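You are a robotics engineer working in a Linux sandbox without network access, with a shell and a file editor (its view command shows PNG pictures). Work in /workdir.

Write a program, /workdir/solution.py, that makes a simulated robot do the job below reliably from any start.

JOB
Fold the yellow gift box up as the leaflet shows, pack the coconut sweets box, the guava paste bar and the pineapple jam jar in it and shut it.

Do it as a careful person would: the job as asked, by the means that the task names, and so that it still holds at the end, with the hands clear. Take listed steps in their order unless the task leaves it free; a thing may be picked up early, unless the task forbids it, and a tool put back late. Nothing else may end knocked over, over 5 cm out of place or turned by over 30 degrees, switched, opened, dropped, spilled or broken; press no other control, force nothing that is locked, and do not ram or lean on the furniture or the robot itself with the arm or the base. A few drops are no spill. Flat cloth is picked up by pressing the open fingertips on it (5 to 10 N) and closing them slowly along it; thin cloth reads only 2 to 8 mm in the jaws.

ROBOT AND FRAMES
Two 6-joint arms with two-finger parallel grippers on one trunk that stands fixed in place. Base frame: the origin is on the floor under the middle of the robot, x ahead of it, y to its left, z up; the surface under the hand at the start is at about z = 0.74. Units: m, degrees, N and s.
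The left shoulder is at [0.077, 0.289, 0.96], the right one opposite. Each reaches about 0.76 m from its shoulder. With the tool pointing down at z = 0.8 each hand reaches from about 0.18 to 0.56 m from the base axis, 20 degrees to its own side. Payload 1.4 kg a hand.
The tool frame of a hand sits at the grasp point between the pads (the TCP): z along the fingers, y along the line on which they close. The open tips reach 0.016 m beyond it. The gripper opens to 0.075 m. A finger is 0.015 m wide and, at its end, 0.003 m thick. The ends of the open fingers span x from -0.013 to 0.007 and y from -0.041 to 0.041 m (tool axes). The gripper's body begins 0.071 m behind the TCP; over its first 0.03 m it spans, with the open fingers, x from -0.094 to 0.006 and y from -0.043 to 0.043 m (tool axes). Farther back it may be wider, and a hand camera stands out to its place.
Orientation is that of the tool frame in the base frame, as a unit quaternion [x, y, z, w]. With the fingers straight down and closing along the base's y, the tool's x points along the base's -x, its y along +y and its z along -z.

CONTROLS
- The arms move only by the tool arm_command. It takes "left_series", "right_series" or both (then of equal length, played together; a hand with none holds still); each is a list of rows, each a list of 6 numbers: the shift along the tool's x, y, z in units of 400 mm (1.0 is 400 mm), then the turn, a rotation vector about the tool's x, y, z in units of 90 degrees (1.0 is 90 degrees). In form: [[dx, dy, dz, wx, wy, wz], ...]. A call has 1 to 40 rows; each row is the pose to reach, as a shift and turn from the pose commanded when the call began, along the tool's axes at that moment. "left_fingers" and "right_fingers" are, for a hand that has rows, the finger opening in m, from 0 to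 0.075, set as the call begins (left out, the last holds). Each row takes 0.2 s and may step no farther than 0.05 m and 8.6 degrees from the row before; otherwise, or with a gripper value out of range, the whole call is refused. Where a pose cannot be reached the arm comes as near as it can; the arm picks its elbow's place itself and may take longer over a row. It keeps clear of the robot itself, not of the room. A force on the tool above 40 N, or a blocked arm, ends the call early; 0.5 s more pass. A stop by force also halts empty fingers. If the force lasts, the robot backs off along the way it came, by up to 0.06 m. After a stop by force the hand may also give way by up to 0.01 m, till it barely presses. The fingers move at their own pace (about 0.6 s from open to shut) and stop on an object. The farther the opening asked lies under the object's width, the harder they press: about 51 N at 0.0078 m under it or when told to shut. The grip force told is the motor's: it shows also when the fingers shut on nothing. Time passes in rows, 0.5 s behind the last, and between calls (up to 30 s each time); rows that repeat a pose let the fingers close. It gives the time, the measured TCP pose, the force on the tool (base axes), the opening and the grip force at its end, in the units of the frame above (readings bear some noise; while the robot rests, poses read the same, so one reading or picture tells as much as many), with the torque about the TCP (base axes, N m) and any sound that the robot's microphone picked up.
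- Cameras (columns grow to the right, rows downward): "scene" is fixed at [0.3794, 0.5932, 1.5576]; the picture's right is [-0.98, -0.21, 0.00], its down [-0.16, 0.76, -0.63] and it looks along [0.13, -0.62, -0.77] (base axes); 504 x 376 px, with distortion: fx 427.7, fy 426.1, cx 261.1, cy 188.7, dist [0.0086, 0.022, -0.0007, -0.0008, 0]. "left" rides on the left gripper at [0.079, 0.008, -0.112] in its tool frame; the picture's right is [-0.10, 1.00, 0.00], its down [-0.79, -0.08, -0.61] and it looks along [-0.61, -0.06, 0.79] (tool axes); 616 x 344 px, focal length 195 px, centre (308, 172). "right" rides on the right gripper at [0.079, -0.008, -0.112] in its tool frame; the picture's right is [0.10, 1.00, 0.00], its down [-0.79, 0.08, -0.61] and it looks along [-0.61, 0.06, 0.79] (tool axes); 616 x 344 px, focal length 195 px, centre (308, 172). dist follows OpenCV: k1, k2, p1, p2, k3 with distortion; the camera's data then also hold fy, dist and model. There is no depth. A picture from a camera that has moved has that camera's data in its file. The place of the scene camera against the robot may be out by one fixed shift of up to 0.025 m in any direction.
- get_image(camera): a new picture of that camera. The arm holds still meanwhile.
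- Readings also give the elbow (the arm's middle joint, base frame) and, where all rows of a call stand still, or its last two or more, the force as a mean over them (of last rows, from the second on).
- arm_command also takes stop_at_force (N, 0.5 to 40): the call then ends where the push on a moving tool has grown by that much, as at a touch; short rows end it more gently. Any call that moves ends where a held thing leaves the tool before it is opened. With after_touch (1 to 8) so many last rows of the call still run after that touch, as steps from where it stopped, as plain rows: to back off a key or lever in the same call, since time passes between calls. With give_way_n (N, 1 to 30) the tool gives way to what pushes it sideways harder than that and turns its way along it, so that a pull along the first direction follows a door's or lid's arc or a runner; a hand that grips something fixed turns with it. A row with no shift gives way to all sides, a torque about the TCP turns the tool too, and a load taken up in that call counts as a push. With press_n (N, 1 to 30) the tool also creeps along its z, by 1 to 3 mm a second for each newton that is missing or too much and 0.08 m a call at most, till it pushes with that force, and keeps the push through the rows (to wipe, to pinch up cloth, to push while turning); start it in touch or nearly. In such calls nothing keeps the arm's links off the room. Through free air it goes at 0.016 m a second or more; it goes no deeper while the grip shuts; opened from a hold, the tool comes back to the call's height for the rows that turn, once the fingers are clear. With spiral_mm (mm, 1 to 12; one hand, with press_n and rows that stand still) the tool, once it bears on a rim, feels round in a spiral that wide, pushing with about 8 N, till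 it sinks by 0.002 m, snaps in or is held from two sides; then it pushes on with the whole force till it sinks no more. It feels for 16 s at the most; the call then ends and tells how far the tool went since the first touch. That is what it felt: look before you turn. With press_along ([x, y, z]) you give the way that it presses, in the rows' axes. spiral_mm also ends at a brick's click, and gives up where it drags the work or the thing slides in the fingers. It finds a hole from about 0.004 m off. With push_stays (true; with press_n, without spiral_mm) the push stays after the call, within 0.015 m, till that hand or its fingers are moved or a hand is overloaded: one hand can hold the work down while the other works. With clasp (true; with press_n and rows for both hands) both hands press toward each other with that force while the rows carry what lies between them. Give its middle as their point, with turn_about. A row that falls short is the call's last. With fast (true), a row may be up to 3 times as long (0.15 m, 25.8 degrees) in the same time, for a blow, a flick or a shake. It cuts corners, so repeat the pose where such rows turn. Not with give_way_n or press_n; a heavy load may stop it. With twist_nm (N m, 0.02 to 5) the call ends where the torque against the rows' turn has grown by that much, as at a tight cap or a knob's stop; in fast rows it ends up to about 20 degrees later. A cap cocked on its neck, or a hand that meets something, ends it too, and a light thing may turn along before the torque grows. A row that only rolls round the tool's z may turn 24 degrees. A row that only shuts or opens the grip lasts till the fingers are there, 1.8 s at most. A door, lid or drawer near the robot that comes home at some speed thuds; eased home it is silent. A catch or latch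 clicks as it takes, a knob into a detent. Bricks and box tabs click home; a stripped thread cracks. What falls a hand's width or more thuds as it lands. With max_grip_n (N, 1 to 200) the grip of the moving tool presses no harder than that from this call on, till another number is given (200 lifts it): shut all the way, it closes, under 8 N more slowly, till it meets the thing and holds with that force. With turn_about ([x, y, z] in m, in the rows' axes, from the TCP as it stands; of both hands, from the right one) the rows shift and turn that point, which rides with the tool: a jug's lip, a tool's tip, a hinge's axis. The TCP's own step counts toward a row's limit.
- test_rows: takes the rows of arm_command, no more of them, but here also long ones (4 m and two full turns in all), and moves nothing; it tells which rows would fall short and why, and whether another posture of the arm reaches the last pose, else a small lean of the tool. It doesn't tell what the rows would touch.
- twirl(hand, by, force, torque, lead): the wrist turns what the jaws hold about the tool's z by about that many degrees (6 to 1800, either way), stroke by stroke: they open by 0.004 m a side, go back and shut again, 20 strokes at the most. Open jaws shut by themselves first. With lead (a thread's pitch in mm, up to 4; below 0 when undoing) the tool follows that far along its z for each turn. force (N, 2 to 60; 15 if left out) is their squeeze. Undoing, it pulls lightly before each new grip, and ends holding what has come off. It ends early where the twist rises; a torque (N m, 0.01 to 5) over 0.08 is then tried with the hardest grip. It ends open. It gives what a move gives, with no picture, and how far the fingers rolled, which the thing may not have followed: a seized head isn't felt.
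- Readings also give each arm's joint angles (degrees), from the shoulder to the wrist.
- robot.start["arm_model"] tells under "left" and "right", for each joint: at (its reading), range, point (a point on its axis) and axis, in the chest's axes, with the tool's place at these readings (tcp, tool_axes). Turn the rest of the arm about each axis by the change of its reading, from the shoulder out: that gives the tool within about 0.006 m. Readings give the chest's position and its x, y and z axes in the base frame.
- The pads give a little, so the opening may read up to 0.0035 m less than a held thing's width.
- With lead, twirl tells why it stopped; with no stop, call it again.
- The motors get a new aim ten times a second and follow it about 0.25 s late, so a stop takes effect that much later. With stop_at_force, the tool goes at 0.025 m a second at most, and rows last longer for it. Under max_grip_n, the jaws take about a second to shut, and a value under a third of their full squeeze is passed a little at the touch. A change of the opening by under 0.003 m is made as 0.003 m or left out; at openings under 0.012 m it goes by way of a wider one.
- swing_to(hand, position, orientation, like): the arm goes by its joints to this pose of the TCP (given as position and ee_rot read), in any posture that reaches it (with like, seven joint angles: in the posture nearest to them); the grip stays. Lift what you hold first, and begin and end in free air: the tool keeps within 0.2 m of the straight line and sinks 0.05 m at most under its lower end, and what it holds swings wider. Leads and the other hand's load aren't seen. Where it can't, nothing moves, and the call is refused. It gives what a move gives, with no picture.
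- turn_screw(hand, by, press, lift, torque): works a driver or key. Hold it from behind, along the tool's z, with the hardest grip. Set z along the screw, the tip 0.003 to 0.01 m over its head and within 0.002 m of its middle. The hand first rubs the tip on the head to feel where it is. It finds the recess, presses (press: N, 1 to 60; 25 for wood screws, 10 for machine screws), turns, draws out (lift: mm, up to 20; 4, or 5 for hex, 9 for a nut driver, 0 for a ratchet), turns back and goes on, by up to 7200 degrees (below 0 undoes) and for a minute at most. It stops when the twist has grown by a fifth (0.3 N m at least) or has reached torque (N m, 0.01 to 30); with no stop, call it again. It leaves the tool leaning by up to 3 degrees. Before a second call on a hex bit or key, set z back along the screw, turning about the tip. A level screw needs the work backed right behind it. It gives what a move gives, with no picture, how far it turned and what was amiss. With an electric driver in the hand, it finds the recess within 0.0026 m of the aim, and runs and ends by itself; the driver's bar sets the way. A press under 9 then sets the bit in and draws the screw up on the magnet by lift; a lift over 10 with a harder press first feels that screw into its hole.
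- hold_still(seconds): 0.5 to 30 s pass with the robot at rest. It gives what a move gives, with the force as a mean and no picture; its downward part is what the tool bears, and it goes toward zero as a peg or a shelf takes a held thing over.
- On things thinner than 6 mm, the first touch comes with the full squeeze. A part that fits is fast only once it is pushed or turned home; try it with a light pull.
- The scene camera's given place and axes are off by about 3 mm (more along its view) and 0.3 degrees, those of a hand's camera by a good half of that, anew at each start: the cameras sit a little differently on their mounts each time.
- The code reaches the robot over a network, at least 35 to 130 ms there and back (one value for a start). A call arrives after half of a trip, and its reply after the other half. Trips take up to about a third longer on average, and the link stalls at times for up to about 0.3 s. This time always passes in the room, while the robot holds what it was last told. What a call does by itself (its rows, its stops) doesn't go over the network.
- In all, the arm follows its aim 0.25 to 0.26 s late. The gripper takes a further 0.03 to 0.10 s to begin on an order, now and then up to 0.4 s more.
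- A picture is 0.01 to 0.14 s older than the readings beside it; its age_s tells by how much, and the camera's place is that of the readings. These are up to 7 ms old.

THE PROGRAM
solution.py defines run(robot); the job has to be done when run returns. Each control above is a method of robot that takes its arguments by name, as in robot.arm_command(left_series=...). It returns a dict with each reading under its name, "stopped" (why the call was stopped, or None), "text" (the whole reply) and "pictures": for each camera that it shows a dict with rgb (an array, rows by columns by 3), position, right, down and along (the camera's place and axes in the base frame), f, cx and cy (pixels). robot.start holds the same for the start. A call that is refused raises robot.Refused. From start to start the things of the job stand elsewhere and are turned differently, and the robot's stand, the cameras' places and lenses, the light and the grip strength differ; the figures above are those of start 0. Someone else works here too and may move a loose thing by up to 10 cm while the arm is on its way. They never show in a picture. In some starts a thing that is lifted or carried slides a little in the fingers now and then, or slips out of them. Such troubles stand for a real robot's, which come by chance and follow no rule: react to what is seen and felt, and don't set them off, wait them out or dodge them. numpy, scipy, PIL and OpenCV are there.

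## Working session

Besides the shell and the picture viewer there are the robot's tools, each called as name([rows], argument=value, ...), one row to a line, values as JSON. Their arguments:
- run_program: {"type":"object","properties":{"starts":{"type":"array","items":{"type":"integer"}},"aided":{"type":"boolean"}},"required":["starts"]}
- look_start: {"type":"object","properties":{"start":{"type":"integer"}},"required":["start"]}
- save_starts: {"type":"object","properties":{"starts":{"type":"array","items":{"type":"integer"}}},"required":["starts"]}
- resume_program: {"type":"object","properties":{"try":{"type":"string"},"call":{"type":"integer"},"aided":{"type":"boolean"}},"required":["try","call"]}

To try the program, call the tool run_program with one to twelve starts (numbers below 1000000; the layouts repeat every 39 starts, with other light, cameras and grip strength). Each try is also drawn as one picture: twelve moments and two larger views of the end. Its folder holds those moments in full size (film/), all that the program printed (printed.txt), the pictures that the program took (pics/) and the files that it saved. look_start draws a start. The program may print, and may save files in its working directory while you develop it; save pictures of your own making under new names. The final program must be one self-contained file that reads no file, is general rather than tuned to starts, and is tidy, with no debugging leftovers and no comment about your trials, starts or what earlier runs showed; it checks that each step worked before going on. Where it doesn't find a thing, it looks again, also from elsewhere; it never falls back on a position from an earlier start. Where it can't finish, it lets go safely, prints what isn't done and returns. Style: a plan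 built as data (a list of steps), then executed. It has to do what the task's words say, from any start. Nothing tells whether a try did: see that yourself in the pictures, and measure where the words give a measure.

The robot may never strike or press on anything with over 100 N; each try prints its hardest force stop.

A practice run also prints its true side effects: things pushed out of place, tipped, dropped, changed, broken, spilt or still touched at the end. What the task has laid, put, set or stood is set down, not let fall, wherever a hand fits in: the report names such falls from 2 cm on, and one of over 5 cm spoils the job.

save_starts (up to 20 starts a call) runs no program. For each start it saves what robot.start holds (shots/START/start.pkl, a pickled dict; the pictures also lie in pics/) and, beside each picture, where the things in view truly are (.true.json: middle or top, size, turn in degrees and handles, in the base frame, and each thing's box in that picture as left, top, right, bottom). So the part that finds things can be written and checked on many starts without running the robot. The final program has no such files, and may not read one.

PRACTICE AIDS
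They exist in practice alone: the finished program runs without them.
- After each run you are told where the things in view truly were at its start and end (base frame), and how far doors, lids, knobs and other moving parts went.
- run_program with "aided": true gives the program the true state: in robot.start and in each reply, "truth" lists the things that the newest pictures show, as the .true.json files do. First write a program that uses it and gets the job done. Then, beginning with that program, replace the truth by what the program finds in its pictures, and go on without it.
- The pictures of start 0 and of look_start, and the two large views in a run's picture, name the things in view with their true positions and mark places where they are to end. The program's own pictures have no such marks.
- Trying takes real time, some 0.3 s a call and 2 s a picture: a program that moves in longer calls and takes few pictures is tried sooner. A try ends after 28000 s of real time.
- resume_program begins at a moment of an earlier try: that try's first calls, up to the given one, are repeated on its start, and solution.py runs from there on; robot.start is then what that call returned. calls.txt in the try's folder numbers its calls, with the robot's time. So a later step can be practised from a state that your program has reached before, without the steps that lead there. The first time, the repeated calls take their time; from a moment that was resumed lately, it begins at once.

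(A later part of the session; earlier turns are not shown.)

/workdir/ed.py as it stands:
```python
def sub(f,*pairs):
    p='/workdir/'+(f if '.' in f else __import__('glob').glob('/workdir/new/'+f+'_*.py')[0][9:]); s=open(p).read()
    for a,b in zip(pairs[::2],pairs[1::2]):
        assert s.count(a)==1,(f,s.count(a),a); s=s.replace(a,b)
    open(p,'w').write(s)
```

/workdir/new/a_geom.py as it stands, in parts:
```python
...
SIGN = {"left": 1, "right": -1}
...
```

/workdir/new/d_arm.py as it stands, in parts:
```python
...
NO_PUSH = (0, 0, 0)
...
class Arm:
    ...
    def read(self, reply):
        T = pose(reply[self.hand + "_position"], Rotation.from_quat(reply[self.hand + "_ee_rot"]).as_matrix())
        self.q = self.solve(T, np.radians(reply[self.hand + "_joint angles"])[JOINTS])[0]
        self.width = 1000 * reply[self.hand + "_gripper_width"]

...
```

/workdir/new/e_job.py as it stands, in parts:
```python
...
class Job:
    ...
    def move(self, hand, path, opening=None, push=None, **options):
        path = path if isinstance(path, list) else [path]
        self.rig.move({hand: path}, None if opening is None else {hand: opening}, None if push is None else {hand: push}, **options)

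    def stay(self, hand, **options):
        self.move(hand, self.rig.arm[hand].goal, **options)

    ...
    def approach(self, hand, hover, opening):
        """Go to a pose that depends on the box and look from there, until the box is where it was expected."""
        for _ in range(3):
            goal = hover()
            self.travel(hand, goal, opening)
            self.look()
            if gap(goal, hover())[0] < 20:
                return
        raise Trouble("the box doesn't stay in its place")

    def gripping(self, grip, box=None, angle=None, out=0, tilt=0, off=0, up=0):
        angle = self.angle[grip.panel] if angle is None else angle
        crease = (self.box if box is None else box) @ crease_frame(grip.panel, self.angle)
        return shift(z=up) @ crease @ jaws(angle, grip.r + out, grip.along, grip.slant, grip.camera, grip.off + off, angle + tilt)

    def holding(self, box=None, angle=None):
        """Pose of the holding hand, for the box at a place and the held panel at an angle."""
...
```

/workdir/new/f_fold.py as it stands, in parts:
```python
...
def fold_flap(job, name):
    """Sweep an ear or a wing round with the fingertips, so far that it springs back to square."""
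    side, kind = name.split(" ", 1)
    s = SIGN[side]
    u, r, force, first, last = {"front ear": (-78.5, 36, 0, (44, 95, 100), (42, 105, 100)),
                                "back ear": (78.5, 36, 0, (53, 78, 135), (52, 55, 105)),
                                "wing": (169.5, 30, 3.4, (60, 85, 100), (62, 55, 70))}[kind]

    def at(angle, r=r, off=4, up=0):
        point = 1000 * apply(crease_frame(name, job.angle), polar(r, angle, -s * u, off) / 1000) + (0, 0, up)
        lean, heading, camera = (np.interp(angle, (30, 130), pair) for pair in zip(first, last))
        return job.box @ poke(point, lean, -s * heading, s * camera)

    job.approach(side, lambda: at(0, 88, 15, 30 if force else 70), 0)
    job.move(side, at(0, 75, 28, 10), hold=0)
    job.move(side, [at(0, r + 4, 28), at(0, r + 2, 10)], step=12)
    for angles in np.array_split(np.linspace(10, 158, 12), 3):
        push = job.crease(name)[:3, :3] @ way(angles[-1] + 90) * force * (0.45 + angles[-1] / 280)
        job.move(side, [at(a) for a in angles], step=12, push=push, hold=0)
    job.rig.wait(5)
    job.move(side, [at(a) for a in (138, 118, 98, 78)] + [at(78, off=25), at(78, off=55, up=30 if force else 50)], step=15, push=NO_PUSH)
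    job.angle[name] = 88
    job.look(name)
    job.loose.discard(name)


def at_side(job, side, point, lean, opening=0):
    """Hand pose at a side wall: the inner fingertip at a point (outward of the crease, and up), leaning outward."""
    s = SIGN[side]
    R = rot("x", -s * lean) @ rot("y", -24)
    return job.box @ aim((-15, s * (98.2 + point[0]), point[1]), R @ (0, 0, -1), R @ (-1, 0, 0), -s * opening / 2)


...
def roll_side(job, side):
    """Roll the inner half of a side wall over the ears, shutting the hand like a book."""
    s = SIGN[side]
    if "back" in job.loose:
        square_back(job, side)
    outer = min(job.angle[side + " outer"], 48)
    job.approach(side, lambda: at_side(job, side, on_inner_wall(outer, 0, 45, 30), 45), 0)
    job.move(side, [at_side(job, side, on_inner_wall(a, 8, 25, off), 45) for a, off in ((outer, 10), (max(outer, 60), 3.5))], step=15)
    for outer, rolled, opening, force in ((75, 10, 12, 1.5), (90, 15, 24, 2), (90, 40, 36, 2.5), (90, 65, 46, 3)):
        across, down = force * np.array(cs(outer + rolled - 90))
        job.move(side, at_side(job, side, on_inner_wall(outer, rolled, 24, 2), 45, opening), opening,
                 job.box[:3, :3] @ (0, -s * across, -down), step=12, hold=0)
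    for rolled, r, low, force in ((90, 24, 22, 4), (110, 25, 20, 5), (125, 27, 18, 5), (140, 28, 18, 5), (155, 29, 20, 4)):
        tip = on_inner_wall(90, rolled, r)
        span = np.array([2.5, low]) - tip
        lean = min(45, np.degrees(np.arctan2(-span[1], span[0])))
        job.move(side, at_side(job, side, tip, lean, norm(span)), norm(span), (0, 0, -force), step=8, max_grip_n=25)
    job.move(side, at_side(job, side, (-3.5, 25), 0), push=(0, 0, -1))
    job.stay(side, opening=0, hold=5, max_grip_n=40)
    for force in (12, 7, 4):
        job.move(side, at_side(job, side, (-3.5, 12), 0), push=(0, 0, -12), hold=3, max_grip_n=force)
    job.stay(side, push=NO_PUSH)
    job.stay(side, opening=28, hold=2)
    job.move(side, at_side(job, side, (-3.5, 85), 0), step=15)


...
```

```bash
cd /workdir && python3 tr.py 075_start10 292 400 front,back,Lo,Lt,Li,Ro,Rt,Ri | cut -c1-170 | grep -v hold: | head -60
```

```text
292 lock_side:1035:1021 l(-20,87,35)e(-5,1,-6)a2 w49 box+3,-2,-1 front87 Lo88 Lt81 Li11 Ro1 Rt1 Ri1  
293 lock_side:1035:1021 l(-20,89,31)e(-5,4,-4)a2 w45 box+3,-2,-1 front87 Lo86 Lt95 Li12 Ro1 Rt1 Ri1  
294 lock_side:1035:1021 l(-19,86,30)e(-4,1,0)a1 w38 box+3,-2,-1 front88 Lo90 Lt92 Li24 Ro1 Rt1 Ri1  stopped in row 3 (left hand): 
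295 lock_side:1035:1021 box+3,-2,-1 front88 Lo90 Lt92 Li24 Ro1 Rt1 Ri1  
296 lock_side:1035:1021 l(-19,87,29)e(-4,2,-1)a1 w38 box+3,-2,-1 front88 Lo90 Lt93 Li24 Ro1 Rt1 Ri1  
297 lock_side:1035:1021 l(-18,89,25)e(-3,2,-2)a1 w31 box+3,-2,-1 front88 Lo88 Lt98 Li37 Ro1 Rt1 Ri1  
298 lock_side:1035:1021 l(-18,90,22)e(-3,1,-3)a1 w24 box+3,-2,-1 front88 Lo89 Lt98 Li55 Ro1 Rt1 Ri1  
299 lock_side:1035:1022 l(-18,89,24)e(-3,-5,-1)a2 w23 box+3,-2,-1 front88 back86 Lo89 Lt98 Li55 Ro1 Rt1  
300 lock_side:1035:1023 l(-17,90,24)e(-2,-5,-1)a1 w18 box+3,-2,-1 front88 back86 Lo90 Lt91 Li70 Ro1 Rt1  
301 lock_side:1035:1025 l(-18,91,16)e(-3,-4,4)a1 w20 box+3,-2,-1 front88 back86 Lo89 Lt90 Li72 Ro1 Rt1  
302 lock_side:1035:1025 l(-17,89,10)e(-2,-5,-2)a1 w22 box+3,-2,-1 front88 back86 Lo89 Lt90 Li72 Ro1 Rt1  
303 lock_side:1035:1025 box+3,-2,-1 front88 back86 Lo89 Lt90 Li72 Ro1 Rt1  
304 lock_side:1035:1026 box+4,-1,-1 front87 back86 Lo89 Lt90 Li73 Ro1 Rt1  
305 lock_side:1035:1027 l(-14,90,12)e(1,-5,0)a1 w28 box+4,+0,-1 front87 back86 Lo88 Lt89 Li69 Ro1 Rt1  
306 lock_side:1035:1028 l(-15,97,86)e(0,2,1)a1 w29 box+4,+4,+0 z4 t2 front87 Lo51 Lt56 Li41 Ro2 Rt1 Ri1  
307 lock_side:1039:623 l(-18,89,82)e(-3,1,-3)a1 w0 r(-54,-61,27)e(2,1,1)a1 w2 box+4,+1,+0 z2 t1 front87 Lo47 Lt56 Li41 Ro1 Rt1 Ri1  
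311 lock_side:1040 l(-20,80,57)e(-5,-3,-1)a2 w0 box+2,-3,+0 z2 t1 front87 Lo40 Lt72 Li50 Ro1 Rt1 Ri1  
312 lock_side:1041 l(-20,78,52)e(-5,-5,7)a3 w0 r(-55,-65,27)e(3,0,0)a1 w2 box+3,-4,+0 front87 Lo45 Lt65 Li58 Ro1 Rt1 Ri1  
313 lock_side:1042 l(-11,90,86)e(4,2,1)a1 w0 box+3,-4,+0 front87 Lo40 Lt56 Li40 Ro1 Rt1 Ri1  
314 lock_side:1039:623 l(-14,89,84)e(1,0,-1)a0 w0 box+2,-4,+0 front86 Lo40 Lt56 Li40 Ro1 Rt1 Ri1  
318 lock_side:1040 l(-20,81,57)e(-5,-2,-1)a2 w0 box+2,-2,+0 front86 Lo36 Lt67 Li47 Ro1 Rt1 Ri1  
319 lock_side:1041 l(-21,84,43)e(-6,1,-2)a1 w0 box+2,-3,+0 front87 Lo28 Lt74 Li54 Ro1 Rt1 Ri1  
320 lock_side:1042 l(-10,90,88)e(5,2,3)a1 w0 box+0,-2,+0 front87 Lo40 Lt56 Li40 Ro1 Rt1  
324 withdraw:715 l(-18,89,81)e(-4,1,-4)a1 w0 box+1,-2,+0 front87 Lo40 Lt56 Li40 Ro1 Rt1 Ri1  
325 withdraw:716 l(-32,118,150)e(0,0,1)a1 w0 box+1,-2,+0 front87 back86 Lt56 Li40 Ro1 Rt1 Ri1  
326 withdraw:718:597 l(-134,197,195)e(0,1,0)a0 w0 box+2,-2,+0 front87 back86 Lo40 Ro1 Rt1 Ri1  
327 withdraw:713:682 r(-69,-63,25)e(-3,0,1)a0 w2 box-4,-1,+1 front68 back84 Lo40 Ro1 Rt1 Ri1  
328 withdraw:713:683 r(-70,-64,23)e(-3,-1,-1)a1 w38 box-3,-1,+1 front55 back84 Lo40 Ro1 Rt1 Ri1  
329 withdraw:713:685 r(-81,-58,85)e(-1,0,-3)a0 w38 box-3,-1,+1 front55 back84 Li40 Ro1 Rt1 Ri1  
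330 withdraw:718:597 r(-152,-380,191)e(1,-1,1)a0 w38 box-3,-1,+1 front55 back84 Lo40 Lt56 Li40 Ri1  
```

```bash
cd /workdir && cat > p.py <<'E'
from ed import sub
s=open('new/f_fold.py').read()
a=s.index('    job.move(side, at_side(job, side, (-3.5, 25), 0)'); b=s.index('    job.stay(side, opening=28')
s=s[:a]+'''    for _ in range(3):
        job.move(side, at_side(job, side, (-3.5, 5), 0), push=(0, 0, -6), step=6)
        job.stay(side, opening=0, hold=2, max_grip_n=15)
        job.move(side, at_side(job, side, (-3.5, 11), 0), push=NO_PUSH, hold=4, max_grip_n=60)
        for force in (12, 7, 4):
            job.move(side, at_side(job, side, (-3.5, 4), 0), push=(0, 0, -13), hold=2, max_grip_n=force)
        if job.rig.clicks > clicks:
            break
        job.stay(side, opening=18, push=(0, 0, -3), hold=2)
        job.stay(side, opening=0, hold=5, max_grip_n=4)
        if job.rig.arm[side].width < 11.5:
            break
    job.stay(side, push=NO_PUSH)
'''+s[b:]
open('new/f_fold.py','w').write(s)
sub('f','''    s = SIGN[side]
    if "back" in job.loose:''','''    s, clicks = SIGN[side], job.rig.clicks
    if "back" in job.loose:''','(140, 28, 18, 5), (155, 29, 20, 4))','(140, 29, 16, 6), (155, 32, 14, 6))')
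sub('tr.py',"w%.0f","w%.1f")
E
python3 p.py;  ./nmk "last=12,run='073_start10',first=10"
```

```text
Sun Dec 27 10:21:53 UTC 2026
resume 073_start10 277
```

resume_program(try="073_start10", call=277, aided=true)

```text
start 10: the program ran to its end; ended at 553 s after 101 calls; force stops 0; side effects: sweets box front is still touched; picture: runs/076_start10/film.png
truly, at the start (base frame, m): yellow gift box middle [0.411, 0.068, 0.741], turned -86.0 degrees; coconut sweets box middle [0.607, -0.214, 0.765], turned -85.0 degrees; yellow gift box inside top [0.415, 0.068, 0.743], turned -86.0 degrees; guava paste bar middle [0.522, -0.217, 0.762], turned -85.0 degrees; pineapple jam jar middle [0.44, -0.219, 0.769], turned -88.0 degrees; yellow gift box front wall middle [0.329, 0.062, 0.741], turned to 0.0 degrees (shut 90.0, open 0.0); yellow gift box left front ear middle [0.322, 0.181, 0.741], turned to -0.0 degrees (shut 90.0, open 0.0); yellow gift box right front ear middle [0.339, -0.057, 0.741], turned to -0.0 degrees (shut 90.0, open 0.0); yellow gift box left outer wall middle [0.402, 0.192, 0.741], turned to -0.0 degrees (shut 90.0, open 0.0); yellow gift box right outer wall middle [0.419, -0.056, 0.741], turned to -0.0 degrees (shut 90.0, open 0.0); yellow gift box left wall top middle [0.4, 0.22, 0.741], turned to 0.0 degrees (shut 90.0, open 0.0); yellow gift box back wall middle [0.493, 0.074, 0.741], turned to -0.0 degrees (shut 90.0, open 0.0); yellow gift box right wall top middle [0.421, -0.085, 0.741], turned to 0.0 degrees (shut 90.0, open 0.0); yellow gift box left inner wall middle [0.398, 0.249, 0.741], turned to 0.0 degrees (shut 90.0, open 0.0); yellow gift box left back ear middle [0.483, 0.193, 0.741], turned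 to 0.0 degrees (shut 90.0, open 0.0); yellow gift box right inner wall middle [0.423, -0.113, 0.741], turned to 0.0 degrees (shut 90.0, open 0.0)
truly, at the end (base frame, m): yellow gift box middle [0.416, 0.205, 0.742], turned -85.0 degrees; coconut sweets box middle [0.607, -0.214, 0.765], turned -85.0 degrees; yellow gift box inside top [0.42, 0.205, 0.743], turned -85.0 degrees; guava paste bar middle [0.522, -0.217, 0.762], turned -85.0 degrees; yellow gift box right wall top middle [0.424, 0.11, 0.793], turned to 81.5 degrees (shut 90.0, open 0.0); yellow gift box right front ear middle [0.392, 0.107, 0.766], turned to 89.5 degrees (shut 90.0, open 0.0); yellow gift box left inner wall middle [0.409, 0.296, 0.769], turned to 98.7 degrees (shut 90.0, open 0.0); yellow gift box right inner wall middle [0.424, 0.113, 0.769], turned to 97.6 degrees (shut 90.0, open 0.0); yellow gift box left wall top middle [0.409, 0.299, 0.793], turned to 80.4 degrees (shut 90.0, open 0.0); yellow gift box right outer wall middle [0.424, 0.106, 0.768], turned to 89.5 degrees (shut 90.0, open 0.0); yellow gift box left outer wall middle [0.408, 0.303, 0.767], turned to 89.5 degrees (shut 90.0, open 0.0); yellow gift box front wall middle [0.36, 0.2, 0.767], turned to 89.5 degrees (shut 90.0, open 0.0); yellow gift box right back ear middle [0.456, 0.112, 0.766], turned to 89.5 degrees (shut 90.0, open 0.0); yellow gift box right lid wing middle [0.482, 0.104, 0.849], turned to 0.2 degrees (shut 90.0, open 0.0); yellow gift box lid middle [0.473, 0.209, 0.848], turned to 0.8 degrees (shut 90.0, open 0.0); yellow gift box back wall middle [0.473, 0.209, 0.767], turned to 89.3 degrees (shut 90.0, open 0.0)
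truly, parts that move: yellow gift box front wall turns from 90 (shut) to 0 (open) degrees: 0 at the start, 0 to 89.8 on the way, 89.5 at the end; yellow gift box left front ear turns from 90 (shut) to 0 (open) degrees: -0 at the start, -0 to 93.1 on the way, 89.5 at the end; yellow gift box right front ear turns from 90 (shut) to 0 (open) degrees: -0 at the start, -0 to 90.5 on the way, 89.5 at the end; yellow gift box left outer wall turns from 90 (shut) to 0 (open) degrees: -0 at the start, -0 to 90.5 on the way, 89.5 at the end; yellow gift box right outer wall turns from 90 (shut) to 0 (open) degrees: -0 at the start, -0 to 90.5 on the way, 89.5 at the end; yellow gift box left wall top turns from 90 (shut) to 0 (open) degrees: 0 at the start, 0 to 98.4 on the way, 80.4 at the end; yellow gift box back wall turns from 90 (shut) to 0 (open) degrees: -0 at the start, -0 to 89.3 on the way, 89.3 at the end; yellow gift box right wall top turns from 90 (shut) to 0 (open) degrees: 0 at the start, 0 to 98.8 on the way, 81.5 at the end
10 ok n308 t471 (440,159,4) Lfe90 Lbe90 Lo90 Lt80 Li99
11 ok n338 t508 (417,209,6) front90 Ro42
  ! 353 stopped in row 3 (right hand): the held thing left [('lock_side', 1043)]
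  ! 367 stopped in row 9 (right hand): the held thing left [('lock_side', 1047)]
  look 378 [-1.  5. -0.] 
12 ok n378 t553 (416,204,4) Ro90 Rt82 Ri98
```

```bash
cd /workdir && python3 tr.py 076_start10 296 325 Lo,Lt,Li | cut -c1-170 | grep -v hold: | head -26
```

```text
296 lock_side:1043:1021 l(-17,91,17)e(-2,2,-3)a1 w25.8 box+4,-1,-1 Lo89 Lt98 Li56  
297 lock_side:1043:1023 l(-19,88,4)e(-4,-7,-1)a2 w26.7 box+4,-1,-1 Lo89 Lt98 Li62  
298 lock_side:1043:1024 l(-19,88,4)e(-4,-7,-1)a2 w25.8 box+4,-1,-1 Lo89 Lt96 Li65  
299 lock_side:1043:1025 l(-19,97,6)e(-4,3,-5)a1 w8.4 box+3,+2,-1 z2 t1 Lo90 Lt70 Li110  
300 lock_side:1043:1027 l(-23,98,2)e(-8,3,-2)a2 w9.0 box+2,+1,-1 Lo90 Lt80 Li100 click 
301 lock_side:1043:1027 box+2,+1,-1 Lo90 Lt80 Li100  
302 lock_side:1043:1027 box+2,+1,-1 Lo90 Lt80 Li100  
303 lock_side:1043:1034 box+2,+1,-1 Lo90 Lt80 Li100  
304 lock_side:1043:1035 l(-14,94,5)e(1,-1,1)a0 w28.2 box+2,+1,-1 Lo90 Lt80 Li99  
305 lock_side:1043:1036 l(-14,95,86)e(1,0,1)a1 w28.2 box+2,+1,-1 Lo90 Lt80 Li99  
```

```bash
cd /workdir && ls && wc -l new/*.py && cat nmk && cat new/a_geom.py new/b_blank.py
```

```text
__pycache__
a1.py
a10.py
a2.py
a3.py
a4.py
a5.py
a6.py
a7.py
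a8.py
a9.py
ang.py
b1.py
b2.py
b3.py
b4.py
b5.py
b6.py
b7.py
b8.py
b9.py
blank.py
c1.py
c2.py
c3.py
c4.py
c5.py
c6.py
c7.py
c8.py
cal7.pkl
calib.pkl
chk.py
d1.py
d2.py
d3.py
d4.py
dev.py
dry.py
e1.py
e10.py
e11.py
e12.py
e13.py
e14.py
e15.py
e16.py
e17.py
e18.py
e19.py
e2.py
e20.py
e21.py
e22.py
e23.py
e24.py
e25.py
e26.py
e27.py
e28.py
e29.py
e3.py
e30.py
e31.py
e32.py
e33.py
e34.py
e4.py
e5.py
e6.py
e7.py
e8.py
e9.py
ed.py
flat.py
geo.py
goods.pkl
kin.py
leaf.py
lib.py
lk.py
mk
model.py
ndry.py
new
ngeo.py
nlib.py
nmk
p.py
pics
pics.py
plan.py
pr
runs
shots
solution.py
src
src_ctx6
start0
t
top.py
tr.py
v
v1.py
v2.py
v3.py
v4.py
v5.py
v6.py
v7.py
  115 new/a_geom.py
   90 new/b_blank.py
  153 new/c_see.py
  197 new/d_arm.py
  246 new/e_job.py
  257 new/f_fold.py
   30 new/g_pack.py
   73 new/h_shut.py
   63 new/i_plan.py
   75 new/z_dev.py
 1299 total
#!/bin/bash
# ./nmk "last=3,run='070_start1',first=2" : dev build;  ./nmk final : tidy build
cd /workdir
if [ "$1" = final ]; then cat new/[a-y]_*.py > solution.py; else (cat new/*.py; echo "def run(robot): dev_run(robot,$1)") > solution.py; fi
python3 -m py_compile solution.py; date
python3 - "$1" <<'P'
import sys,re,pickle
m=re.search(r"run='(\w+)',first=(\d+)",sys.argv[1])
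if m: print('resume',m[1],pickle.load(open(f'/workdir/runs/{m[1]}/marks.pkl','rb'))[int(m[2])][0])
P
"""Folds a flat gift box with two arms, packs three sweets in it and shuts it.

Poses are 4 x 4 matrices in the base frame, in metres. The box's own frame has u toward the lid, v to its left
and z up; places on the box are written in millimetres and all angles in degrees.
"""
from collections import namedtuple
from contextlib import suppress

import cv2
import numpy as np
from numpy.linalg import inv, norm
from scipy.ndimage import map_coordinates
from scipy.optimize import least_squares
from scipy.spatial.transform import Rotation

HANDS = ("left", "right")
OTHER = {"left": "right", "right": "left"}
SIGN = {"left": 1, "right": -1}
TABLE = 0.74


class Trouble(Exception):
    """A step can't be carried on as it was begun."""


# ------------------------------------------------------------------ geometry

def unit(v):
    v = np.asarray(v, float)
    return v / (norm(v, axis=-1, keepdims=True) + 1e-12)


def cs(degrees):
    return np.cos(np.radians(degrees)), np.sin(np.radians(degrees))


def way(degrees):
    """Direction in a frame's x-z plane."""
    return np.insert(cs(degrees), 1, 0)


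def spin(vector):
    return cv2.Rodrigues(np.array(vector, float))[0]


def rot(axis, degrees):
    axis = np.eye(3)["xyz".index(axis)] if isinstance(axis, str) else axis
    return spin(np.radians(degrees) * unit(axis))


def rotvec(R):
    return Rotation.from_matrix(R[:3, :3]).as_rotvec()


def pose(position=(0, 0, 0), R=np.eye(3)):
    T = np.eye(4)
    T[:3, :3], T[:3, 3] = R, position
    return T


def shift(x=0, y=0, z=0):
    return pose(np.array([x, y, z]) / 1000)


def twist(x):
    return pose(x[:3], spin(x[3:6]))


def apply(T, points):
    return np.asarray(points) @ T[:3, :3].T + T[:3, 3]


def between(A, B, s):
    return pose(A[:3, 3] + s * (B[:3, 3] - A[:3, 3]), A[:3, :3] @ spin(s * rotvec(A[:3, :3].T @ B[:3, :3])))


def gap(A, B):
    """Distance (mm) and turn between two poses."""
    return 1000 * norm(A[:3, 3] - B[:3, 3]), np.degrees(norm(rotvec(A[:3, :3].T @ B[:3, :3])))


def place(x, y, yaw):
    """Pose of something that lies on the table."""
    return pose((x / 1000, y / 1000, TABLE), rot("z", yaw))


def planar(T):
    return np.array([1000 * T[0, 3], 1000 * T[1, 3], np.degrees(np.arctan2(T[1, 0], T[0, 0]))])


def aim(at, fingers, camera, side=0.0):
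    """Hand pose with the fingertips at a place (mm). With side, it is the tip that lies so far along the tool's y."""
    z = unit(fingers)
    y = unit(np.cross(z, camera))
    R = np.stack([np.cross(y, z), y, z], 1)
    return pose((np.array(at) - R @ (0, side, 16)) / 1000, R)


def poke(at, lean, heading, camera):
    """Hand pose with the fingers leaning toward one heading and the camera standing out toward another."""
    R = rot("z", heading) @ rot("y", -lean)
    return aim(at, R @ (0, 0, -1), R @ rot("z", camera - heading) @ (1, 0, 0))


def polar(r, angle, along=0.0, off=0.0):
    """Point in a crease's frame, on a flap that stands at an angle; off is toward the flap's outer face."""
    return r * way(angle) + off * way(angle - 90) + (0, along, 0)


def jaws(angle, r, along, slant=0.0, camera=1, off=0.0, tilt=None, side=0.0):
    """Hand pose in a crease's frame: the fingers lie in the flap's plane, or at tilt, and point at the crease."""
    R = rot("y", -(angle if tilt is None else tilt)) @ rot("z", slant)
    return aim(polar(r, angle, along, off), R @ (-1, 0, 0), R @ (0, camera, 0), side)


# ------------------------------------------------------------------ the blank

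CARD = 2.7
Panel = namedtuple("Panel", "parent crease outward outline")


def cut_blank():
    """Every panel with its parent, a point on its crease, the way from there into it, and its outline."""
    def both_halves(half):
        return half + [(u, -v) for u, v in half[::-1]]

    def arc(u, v, r, first, last, count):
        return [(u + r * cs(a)[0], v + r * cs(a)[1]) for a in np.linspace(first, last, count)]

    ear = [(60, 95), (104.5, 95), (103.5, 122), (91, 147), (63, 147), (60, 143.5)]
    inner = [(54, 156.2), (51, 206), (39.5, 206), (39, 209), (20, 209), (19.5, 206)]
    wing = [(109, 87.3), (208, 87.3), (194.5, 129.5), (156, 129.5), (135, 117), (119, 104), (111, 94)]
    panels = {
        "base": Panel(None, None, None, both_halves([(-56.5, 98.2), (56.5, 98.2)])),
        "front": Panel("base", (-56.5, 0), (-1, 0), both_halves([(-56.5, 95), (-107, 95)] + arc(-107, 0, 11, 90, 15, 4))),
        "back": Panel("base", (56.5, 0), (1, 0), both_halves([(56.5, 95), (107.5, 95)])),
        "lid": Panel("back", (107.5, 0), (1, 0), both_halves([(107.5, 87.3), (216, 87.3)])),
        "tuck": Panel("lid", (216, 0), (1, 0), both_halves([(216, 82.5)] + arc(238.5, 60.5, 22, 90, 0, 5))),
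    }
    for side, s in SIGN.items():
        for name, parent, v, outline in (
                ("front ear", "front", 95, [(-u, v) for u, v in ear]),
                ("back ear", "back", 95, ear),
                ("outer", "base", 98.2, [(-57, 98.2), (57, 98.2), (57, 149.3), (-57, 149.3)]),
                ("top", side + " outer", 149.3, [(-54, 149.3), (54, 149.3), (54, 156.2), (-54, 156.2)]),
                ("inner", side + " top", 156.2, inner + [(-u, v) for u, v in inner[::-1]]),
                ("wing", "lid", 87.3, wing)):
            panels[f"{side} {name}"] = Panel(parent, (0, s * v), (0, s), [(u, s * v) for u, v in outline])
    return panels


PANELS = cut_blank()


def panel_poses(angle):
    """How each panel has moved from where it lay in the flat blank."""
    poses = {"base": np.eye(4)}
    for name, panel in list(PANELS.items())[1:]:
        pivot = np.array([*panel.crease, CARD / 2]) / 1000
        R = rot((panel.outward[1], -panel.outward[0], 0), angle.get(name, 0))
        poses[name] = poses[panel.parent] @ pose(pivot - R @ pivot, R)
    return poses


def crease_frame(name, angle):
    """Frame of a panel's crease in the box: x where the panel would lie unfolded, y along the crease."""
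    panel = PANELS[name]
    heading = np.degrees(np.arctan2(panel.outward[1], panel.outward[0]))
    return panel_poses(angle)[panel.parent] @ shift(*panel.crease, CARD / 2) @ pose(R=rot("z", heading))


def carried_by(name, parent):
    return name is not None and (name == parent or carried_by(PANELS[name].parent, parent))


def rim_points(outline, spacing=5):
    """Points (m) along a panel's outline on its lower face, and the outline's direction there."""
    points, tangents = [], []
    for a, b in zip(np.array(outline), np.roll(outline, -1, 0)):
        count = max(1, round(norm(b - a) / spacing))
        points += [(*(a + (b - a) * (k + 0.5) / count), 0) for k in range(count)]
        tangents += [(*unit(b - a), 0)] * count
    return np.array(points) / 1000, np.array(tangents)


def face_points(outline, spacing=14):
    """Points (m) spread evenly over a panel."""
    grid = np.mgrid[-280:281:spacing, -280:281:spacing].reshape(2, -1).T + 0.5
    inside = [(u, v, CARD / 2) for u, v in grid if cv2.pointPolygonTest(np.float32(outline), (u, v), False) > 0]
    return np.reshape(inside, (-1, 3)) / 1000


FACES = {name: face_points(panel.outline) for name, panel in PANELS.items()}
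RIMS = {name: rim_points(panel.outline) for name, panel in PANELS.items()}
RIM_PANEL = np.concatenate([[name] * len(rim[0]) for name, rim in RIMS.items()])


def rims(box, angle):
    """The rim points of all panels in the base frame: on the lower and upper faces, and their directions."""
    poses = [(box @ T, RIMS[name]) for name, T in panel_poses(angle).items()]
    lower = np.concatenate([apply(T, rim[0]) for T, rim in poses])
    upper = np.concatenate([apply(T, rim[0] + (0, 0, CARD / 1000)) for T, rim in poses])
    return lower, upper, np.concatenate([rim[1] @ T[:3, :3].T for T, rim in poses])
```

```bash
cd /workdir && cat new/c_see.py new/d_arm.py
```

```text
# ------------------------------------------------------------------ seeing

def camera_pose(picture):
    axes = np.array([picture["right"], picture["down"], picture["along"]]).T
    return pose(picture["position"], Rotation.from_matrix(axes).as_matrix())


def sample(image, pixels, order=1):
    return map_coordinates(image, [pixels[..., 1], pixels[..., 0]], order=order, mode="constant")


class View:
    """A picture, its camera's pose, how far (mm, degrees) that pose may be out, and the hulls of the arms."""

    def __init__(self, picture, T, doubt, hulls):
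        self.picture, self.given, self.T = picture, T, T
        self.doubt = np.repeat([doubt[0] / 1000, np.radians(doubt[1])], 3)
        self.rgb = picture["rgb"].astype(np.float32)
        red, green, blue = np.moveaxis(cv2.GaussianBlur(self.rgb, (0, 0), 0.7), -1, 0)
        self.yellow = self.rgb[..., :2].mean(-1) - self.rgb[..., 2]
        self.card = ((green - blue) > 0.36 * (green + blue + 12)) & (green > 0.55 * red)
        self.bare = ~self.card & ~self.cover(hulls)
        self.other = self.bare & (np.maximum(red, green) > 70)
        self.vote = self.card - 1.0 * self.other

    def project(self, points):
        """Pixels of points, and whether they lie before the camera."""
        c, local = self.picture, apply(inv(self.T), points)
        x, y = np.moveaxis(local[..., :2] / np.maximum(local[..., 2:], 0.01), -1, 0)
        if "dist" in c:
            k1, k2, p1, p2, k3 = c["dist"]
            r2 = x * x + y * y
            scale = 1 + r2 * (k1 + r2 * (k2 + r2 * k3))
            x, y = (x * scale + 2 * p1 * x * y + p2 * (r2 + 2 * x * x), y * scale + p1 * (r2 + 2 * y * y) + 2 * p2 * x * y)
        return np.stack([c["cx"] - 0.5 + c["f"] * x, c["cy"] - 0.5 + c.get("fy", c["f"]) * y], -1), local[..., 2] > 0.02

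    def cover(self, hulls):
        """The pixels that convex bodies would cover."""
        mask = np.zeros(self.rgb.shape[:2], np.uint8)
        for pixels, ahead in map(self.project, hulls):
            if ahead.sum() > 2:
                cv2.fillConvexPoly(mask, cv2.convexHull(np.round(np.clip(pixels[ahead], -4000, 4000)).astype(np.int32)), 1)
        return mask > 0

    def silhouette(self, lower, upper):
        """The pixels that the box would cover."""
        mask = np.zeros(self.card.shape, np.uint8)
        for face in (lower, upper):
            pixels, ahead = self.project(face)
            pixels = np.round(np.clip(pixels, -4000, 4000) * 8).astype(np.int32)
            for name in PANELS:
                outline = pixels[(RIM_PANEL == name) & ahead]
                if len(outline) > 2:
                    cv2.fillPoly(mask, [outline], 1, shift=3)
        return cv2.morphologyEx(mask, cv2.MORPH_CLOSE, np.ones((3, 3), np.uint8))

    def edges(self, lower, upper, tangents, reach):
        """Match the box's silhouette to the yellow's edge, within reach (m).

        Gives the rim points that found an edge, their places, how their pixels move outward as they move,
        how far outward the edge lies, and how many rim points were in plain sight."""
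        mask = self.silhouette(lower, upper)
        (low, ahead), high = self.project(lower), self.project(upper)[0]
        normals = unit(self.project(lower + tangents * 0.001)[0] - low) @ ((0, 1), (-1, 0))
        middle = (low + high) / 2
        beyond = 2.5 + np.abs(np.sum((high - low) * normals, 1, keepdims=True)) / 2
        normals *= np.where(sample(mask, middle + normals * beyond, 0), -1, 1)[:, None]
        outer = np.sum((high - low) * normals, 1, keepdims=True) > 0
        points, pixels = np.where(outer, upper, lower), np.where(outer, high, low)
        inside = np.all((pixels > 6) & (pixels < np.array(mask.shape[::-1]) - 7), 1)
        bare = [sample(mask, pixels + normals * step, 0) for step in (-3, 2, 5)]
        k = np.flatnonzero(ahead & inside & (bare[0] > 0) & (bare[1] + bare[2] == 0))
        points, pixels, normals = points[k], pixels[k], normals[k]

        span = np.clip(reach * self.picture["f"] / norm(points - self.T[:3, 3], axis=1), 2, 40)
        steps = np.linspace(-1, 1, 41) * span[:, None]
        line = pixels[:, None] + steps[..., None] * normals[:, None]
        out = normals[:, None]
        fall = sample(self.yellow, line - 0.8 * out) - sample(self.yellow, line + 0.8 * out)
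        fall *= sample(self.card, line - 2.5 * out, 0) & sample(self.other, line + 3 * out, 0)
        best = np.argmax(fall * (1 - 0.5 * np.linspace(-1, 1, 41) ** 2), 1)
        found = fall[np.arange(len(k)), best] > 10
        slopes = np.stack([np.sum((self.project(points + 1e-4 * e)[0] - pixels) * normals, 1) for e in np.eye(3)], 1) / 1e-4
        in_sight = np.all([sample(self.card | self.other, pixels + normals * step, 0) for step in (-3, 3)], 0)
        return k[found], points[found], slopes[found], steps[np.arange(len(k)), best][found], in_sight.sum()


def fit_box(views, box, angle, loose={}, reaches=(24, 16, 10, 6, 4, 3, 3), doubt=(30, 10)):
    """Fit the box's place, the loose creases and the cameras' small errors to the silhouettes in all views.

    Loose tells by how much each such crease may have turned. Gives the place, the angles, and the numbers
    of rim points that agree and that were in sight."""
    start, own = dict(angle), 3 + len(loose)
    for view in views:
        view.T = view.given
    spread = np.concatenate([[doubt[0] / 1000] * 2, np.radians([doubt[1], *loose.values()])] + [v.doubt for v in views])
    moved = [np.array([carried_by(name, crease) for name in RIM_PANEL]) for crease in loose]
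    x, origin = np.zeros(len(spread)), planar(box)
    for reach in reaches:
        shape, rows, misses, in_sight = rims(box, angle), [], [], 0
        creases = [box @ crease_frame(name, angle) for name in loose]
        for i, view in enumerate(views):
            k, points, slopes, miss, count = view.edges(*shape, reach / 1000)
            row = np.zeros((len(k), len(x)))
            row[:, :2], row[:, 2] = slopes[:, :2], np.cross(points - box[:3, 3], slopes)[:, 2]
            for j, crease in enumerate(creases):
                row[:, 3 + j] = -np.cross(points - crease[:3, 3], slopes) @ crease[:3, 1] * moved[j][k]
            R = view.T[:3, :3]
            row[:, own + 6 * i:own + 6 * i + 6] = -np.c_[slopes @ R, np.cross(points - view.T[:3, 3], slopes) @ R]
            rows.append(row)
            misses.append(miss)
            in_sight += count
        J, miss, step = np.concatenate(rows), np.concatenate(misses), np.zeros(len(x))
        for scale in (reach / 2, reach / 3, reach / 4, reach / 5):
            weight = 1 / (scale ** 2 + (miss - J @ step) ** 2) / 4
            step = np.linalg.solve(J.T * weight @ J + np.diag(spread ** -2.0), J.T @ (weight * miss) - x / spread ** 2)
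        x += step
        box = place(*(origin + np.r_[1000 * x[:2], np.degrees(x[2])]))
        angle = {**start, **{name: start[name] + np.degrees(x[3 + j]) for j, name in enumerate(loose)}}
        for i, view in enumerate(views):
            view.T = view.given @ twist(x[own + 6 * i:])
    return box, angle, int(np.sum(np.abs(miss - J @ step) < 1.2)), int(in_sight)


def search_box(views, near, angle, far, turn):
    """The place, up to so far from an expected one, at which most of the box falls on yellow."""
    points = np.concatenate([apply(T, FACES[name]) for name, T in panel_poses(angle).items()])
    best, votes = planar(near), [cv2.blur(view.vote, (3, 3)) for view in views]
    for view in views:
        view.T = view.given
    for far, turn, every, degrees in ((far, turn, 15, 5), (12, 4, 4, 2)):
        shifts, yaws = every * np.arange(-(far // every), far // every + 1), np.arange(-turn, turn + 1, degrees)
        grid = np.stack(np.meshgrid(shifts, shifts, [0]), -1).reshape(-1, 3)
        scores = np.zeros((len(yaws), len(grid)))
        for i, yaw in enumerate(yaws):
            spots = apply(place(*(best + (0, 0, yaw))), points) + grid[:, None] / 1000
            for view, vote in zip(views, votes):
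                pixels, ahead = view.project(spots)
                scores[i] += np.sum(sample(vote, pixels, 0) * ahead, 1)
        i, j = np.unravel_index(np.argmax(scores), scores.shape)
        best = best + grid[j] + (0, 0, yaws[i])
    return place(*best)


def scan_crease(views, box, angle, name, options):
    """The angle of one crease, out of some options, that explains the pictures best."""
    def score(option):
        shape = rims(box, {**angle, name: option})[:2]
        return sum(np.sum(view.vote[view.silhouette(*shape) > 0]) for view in views)
    scores = np.array([score(option) for option in options])
    return options[np.argmax(scores - 0.3 * np.abs(np.array(options) - angle[name]))]


# ------------------------------------------------------------------ the arms

JOINTS = [0, 1, 3, 4, 5, 6]
FRICTION = np.radians([0.31, 1.2, 0.85, 0.70, 0.74, 0.68])
STIFFNESS = np.array([80.0, 80.0, 80.0, 11.0, 10.0, 10.0])
PLAY = np.radians([0.18, 0.0, 0.0, 0.0, 0.06, 0.08])
ERROR_SPREAD = np.r_[np.radians([0.7, 1, 1, 2, 2, 2, 0.7, 0.5]), [0.002] * 3, [0.003] * 3, [0.004] * 3]
TIP = np.array([0.0, 0.0, 0.016])
NO_PUSH = (0, 0, 0)
CUBE = np.array([(x, y, z) for x in (-1, 1) for y in (-1, 1) for z in (-1, 1)])
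FINGER = np.array([(x, y, z) for z, back, thick in ((17, -7, 4), (-52, -80, 24)) for x in (back, 8) for y in (-2, thick)])


class Arm:
    """One arm's kinematics, with the errors of its joints, its camera's mount and its shoulder's place."""

    def __init__(self, start, hand):
        model = start["arm_model"][hand]
        chest = pose(start["chest position"], np.array(start["chest axes"]).T)
        self.hand = hand
        self.q0 = np.radians(model["at"])[JOINTS]
        self.limits = np.radians(model["range"])[JOINTS]
        self.points = apply(chest, np.array(model["point"])[JOINTS])
        self.axes = unit(np.array(model["axis"])[JOINTS] @ chest[:3, :3].T)
        self.home = chest @ pose(model["tcp"], Rotation.from_matrix(np.array(model["tool_axes"]).T).as_matrix())
        self.errors, self.heading, self.push = np.zeros(len(ERROR_SPREAD)), np.zeros(6), np.zeros(3)
        self.read(start)
        self.command, self.goal = self.chain(self.q)[0], self.pose()
        self.mount = inv(self.command) @ camera_pose(start["pictures"][hand])

    def chain(self, q):
        """The tool's pose, and each joint's place and axis."""
        R, t = np.eye(3), np.zeros(3)
        points, axes = np.empty((6, 3)), np.empty((6, 3))
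        for i in range(6):
            points[i], axes[i] = R @ self.points[i] + t, R @ self.axes[i]
            R = R @ spin(self.axes[i] * (q[i] - self.q0[i]))
            t = points[i] - R @ self.points[i]
        return pose(t, R) @ self.home, points, axes

    def solve(self, goal, q):
        """Joint angles for a pose, and how many degrees they keep from their limits (negative: out of reach)."""
        q = np.array(q, float)
        for _ in range(40):
            T, points, axes = self.chain(q)
            miss = np.r_[goal[:3, 3] - T[:3, 3], rotvec(goal[:3, :3] @ T[:3, :3].T)]
            if np.abs(miss).max() < 3e-5:
                q = (q - self.limits.mean(1) + np.pi) % (2 * np.pi) - np.pi + self.limits.mean(1)
                return q, self.leeway(q)
            J = np.vstack([np.cross(axes, T[:3, 3] - points).T, axes.T])
            dq = np.linalg.solve(J.T @ J + 1e-5 * np.eye(6), J.T @ miss)
            q += dq * min(1.0, 0.3 / np.abs(dq).max())
        return q, -180

    def leeway(self, q):
        return np.degrees(min(*(q - self.limits[:, 0]), *(self.limits[:, 1] - q), q[2] - np.radians(12)))

    def read(self, reply):
        T = pose(reply[self.hand + "_position"], Rotation.from_quat(reply[self.hand + "_ee_rot"]).as_matrix())
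        self.q = self.solve(T, np.radians(reply[self.hand + "_joint angles"])[JOINTS])[0]
        self.width = 1000 * reply[self.hand + "_gripper_width"]

    def bias(self, q, heading):
        """How far the links stand from the motors' readings: offsets, play and the wrist's sag."""
        T, points, axes = self.chain(q)
        load = np.sum(np.cross(apply(T, (-0.04, 0, -0.1)) - points[3:5], (0, 0, -9.0)) * axes[3:5], axis=1)
        return self.errors[:6] - PLAY * heading + np.r_[0, 0, 0, (self.errors[6:8] + (0.008, 0)) * load, 0]

    def links(self):
        return self.q + self.bias(self.q, self.heading)

    def pose(self, links=None):
        """The tool's true pose."""
        return pose(self.errors[14:]) @ self.chain(self.links() if links is None else links)[0]

    def reach(self, goal, links):
        """The links' angles for a true pose, and their leeway."""
        return self.solve(pose(-self.errors[14:]) @ goal, links)

    def camera(self, q, heading):
        return self.pose(q + self.bias(q, heading)) @ self.mount @ twist(self.errors[8:14])

    def hulls(self):
        """Sets of points whose convex hulls cover the arm."""
        T = self.pose()
        joints = [*self.chain(self.links())[1][1:], apply(T, (-0.044, 0, -0.11))]
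        links = [np.r_[a + 0.04 * CUBE, b + 0.04 * CUBE] for a, b in zip(joints, joints[1:])]
        hand = [(FINGER + (0, self.width / 2, 0)) * (1, s, 1) for s in (1, -1)] + [CUBE * (53, 44, 16) - (46, 0, 70)]
        return links + [apply(T, part / 1000) for part in hand]

    def commands(self, goals, pushes):
        """Commanded poses that make the tool follow true poses, and push, despite the joints' friction and give."""
        q, heading, links, commands = self.q.copy(), self.heading.copy(), self.links(), []
        for goal, push in zip(goals, pushes):
            links, leeway = self.reach(goal, links)
            wanted = links - self.bias(links - self.errors[:6], heading)
            moving = np.abs(wanted - q) > np.radians(0.1)
            heading, q = np.where(moving, np.sign(wanted - q), heading), np.where(moving, wanted, q)
            _, points, axes = self.chain(q)
            target = q + FRICTION * heading + np.sum(np.cross(apply(goal, TIP) - points, push) * axes, axis=1) / STIFFNESS
            if leeway < -90 or self.leeway(target) < -4:
                raise Trouble(f"the {self.hand} arm can't reach {np.round(goal[:3, 3], 3)} {np.degrees(target).round()}")
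            commands.append(self.chain(np.clip(target, self.limits[:, 0] + 0.01, self.limits[:, 1] - 0.01))[0])
        return commands, heading

    def route(self, goal):
        """Poses that lead to a goal with all joints turning evenly."""
        links = self.reach(self.goal, self.links())[0]
        end = max((self.reach(goal, q) for q in (links, self.q0)), key=lambda found: found[1])[0]
        return [self.pose(links + s * (end - links)) for s in np.linspace(0, 1, 7)[1:-1]] + [goal]


def in_step(paths, step, turn):
    """Cut the hands' paths, which have equally many poses, into steps of limited length (mm) and turn."""
    cut = {hand: [] for hand in paths}
    for i in range(1, min(map(len, paths.values()))):
        count = int(np.max([np.divide(gap(*path[i - 1:i + 1]), (step, turn)) for path in paths.values()])) + 1
        for hand, path in paths.items():
            cut[hand] += [between(path[i - 1], path[i], (k + 1) / count) for k in range(count)]
    return cut


class Rig:
    """Both arms, the cameras and the link to the robot."""

    def __init__(self, robot):
        self.robot, self.reply, self.clicks = robot, robot.start, 0
        self.arm = {hand: Arm(robot.start, hand) for hand in HANDS}
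        self.scene = camera_pose(robot.start["pictures"]["scene"])

    def call(self, control, **arguments):
        try:
            self.reply = getattr(self.robot, control)(**arguments)
        except self.robot.Refused as refusal:
            raise Trouble(f"the robot refused: {refusal}") from None
        self.clicks += self.reply["text"].count("click")
        for arm in self.arm.values():
            arm.read(self.reply)

    def wait(self, seconds):
        self.call("hold_still", seconds=seconds)

    def view(self, camera, doubt=(1.5, 0.25)):
        picture = self.robot.get_image(camera=camera)["pictures"][camera]
        arm = self.arm.get(camera)
        T = arm.camera(arm.q, arm.heading) if arm else self.scene
        hulls = [hull for other in self.arm.values() for hull in other.hulls()[5 * (other is arm):]]
        return View(picture, T, doubt, hulls)

    def move(self, paths, openings=None, pushes=None, step=25, turn=5, hold=1, **options):
        """Take the hands through true poses together, setting their openings (mm) and pushes (N) on the way."""
        count = max(map(len, paths.values()))
        goals = in_step({h: [self.arm[h].goal] + p + p[-1:] * (count - len(p)) for h, p in paths.items()}, step, turn)
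        pushes = {hand: np.array((pushes or {}).get(hand, self.arm[hand].push), float) for hand in paths}
        options.update({hand + "_fingers": float(np.clip(mm, 0, 75)) / 1000 for hand, mm in (openings or {}).items()})
        for _ in range(4):
            if self.follow(goals, pushes, hold, options):
                return
            stopped = self.reply["stopped"] or "out of reach"
            self.resync(paths)
            if "left the tool" not in stopped:
                break
            misses = [[gap(self.arm[hand].goal, T) for T in path] for hand, path in goals.items()]
            goals = {hand: path[np.argmin(np.sum(misses, (0, 2))):] for hand, path in goals.items()}
        raise Trouble(f"the move was stopped: {stopped}")

    def follow(self, goals, pushes, hold, options):
        plans = {h: self.arm[h].commands(p, np.linspace(self.arm[h].push, pushes[h], len(p) + 1)[1:]) for h, p in goals.items()}
        rows = in_step({hand: [self.arm[hand].command] + plan[0] + plan[0][-1:] * hold for hand, plan in plans.items()}, 48, 8.3)
        for hand in goals:
            arm = self.arm[hand]
            arm.goal, arm.heading, arm.push = goals[hand][-1], plans[hand][1], pushes[hand]
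        while all(rows.values()):
            steps = {hand: [inv(self.arm[hand].command) @ T for T in part[:40]] for hand, part in rows.items()}
            count = min(next((i for i, D in enumerate(part) if norm(rotvec(D)) > 2.7), len(part)) for part in steps.values())
            series = {hand + "_series": [np.r_[D[:3, 3] / 0.4, rotvec(D) / (np.pi / 2)].tolist() for D in part[:count]]
                      for hand, part in steps.items()}
            self.call("arm_command", **series, **options)
            if self.reply["stopped"] or "out of reach" in self.reply["text"]:
                return False
            for hand, part in rows.items():
                self.arm[hand].command, rows[hand] = part[count - 1], part[count:]
        return True

    def resync(self, moved):
        """Rows count from the commanded poses, which a stop leaves uncertain: set them to where the hands are."""
        for hand, arm in self.arm.items():
            arm.command, arm.push, now = arm.chain(arm.q)[0], np.zeros(3), self.reply
            if hand in moved:
                try:
                    self.call("swing_to", hand=hand, position=now[hand + "_position"], orientation=now[hand + "_ee_rot"],
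                              like=now[hand + "_joint angles"])
                except Trouble:
                    pass
                arm.goal = arm.pose()
```

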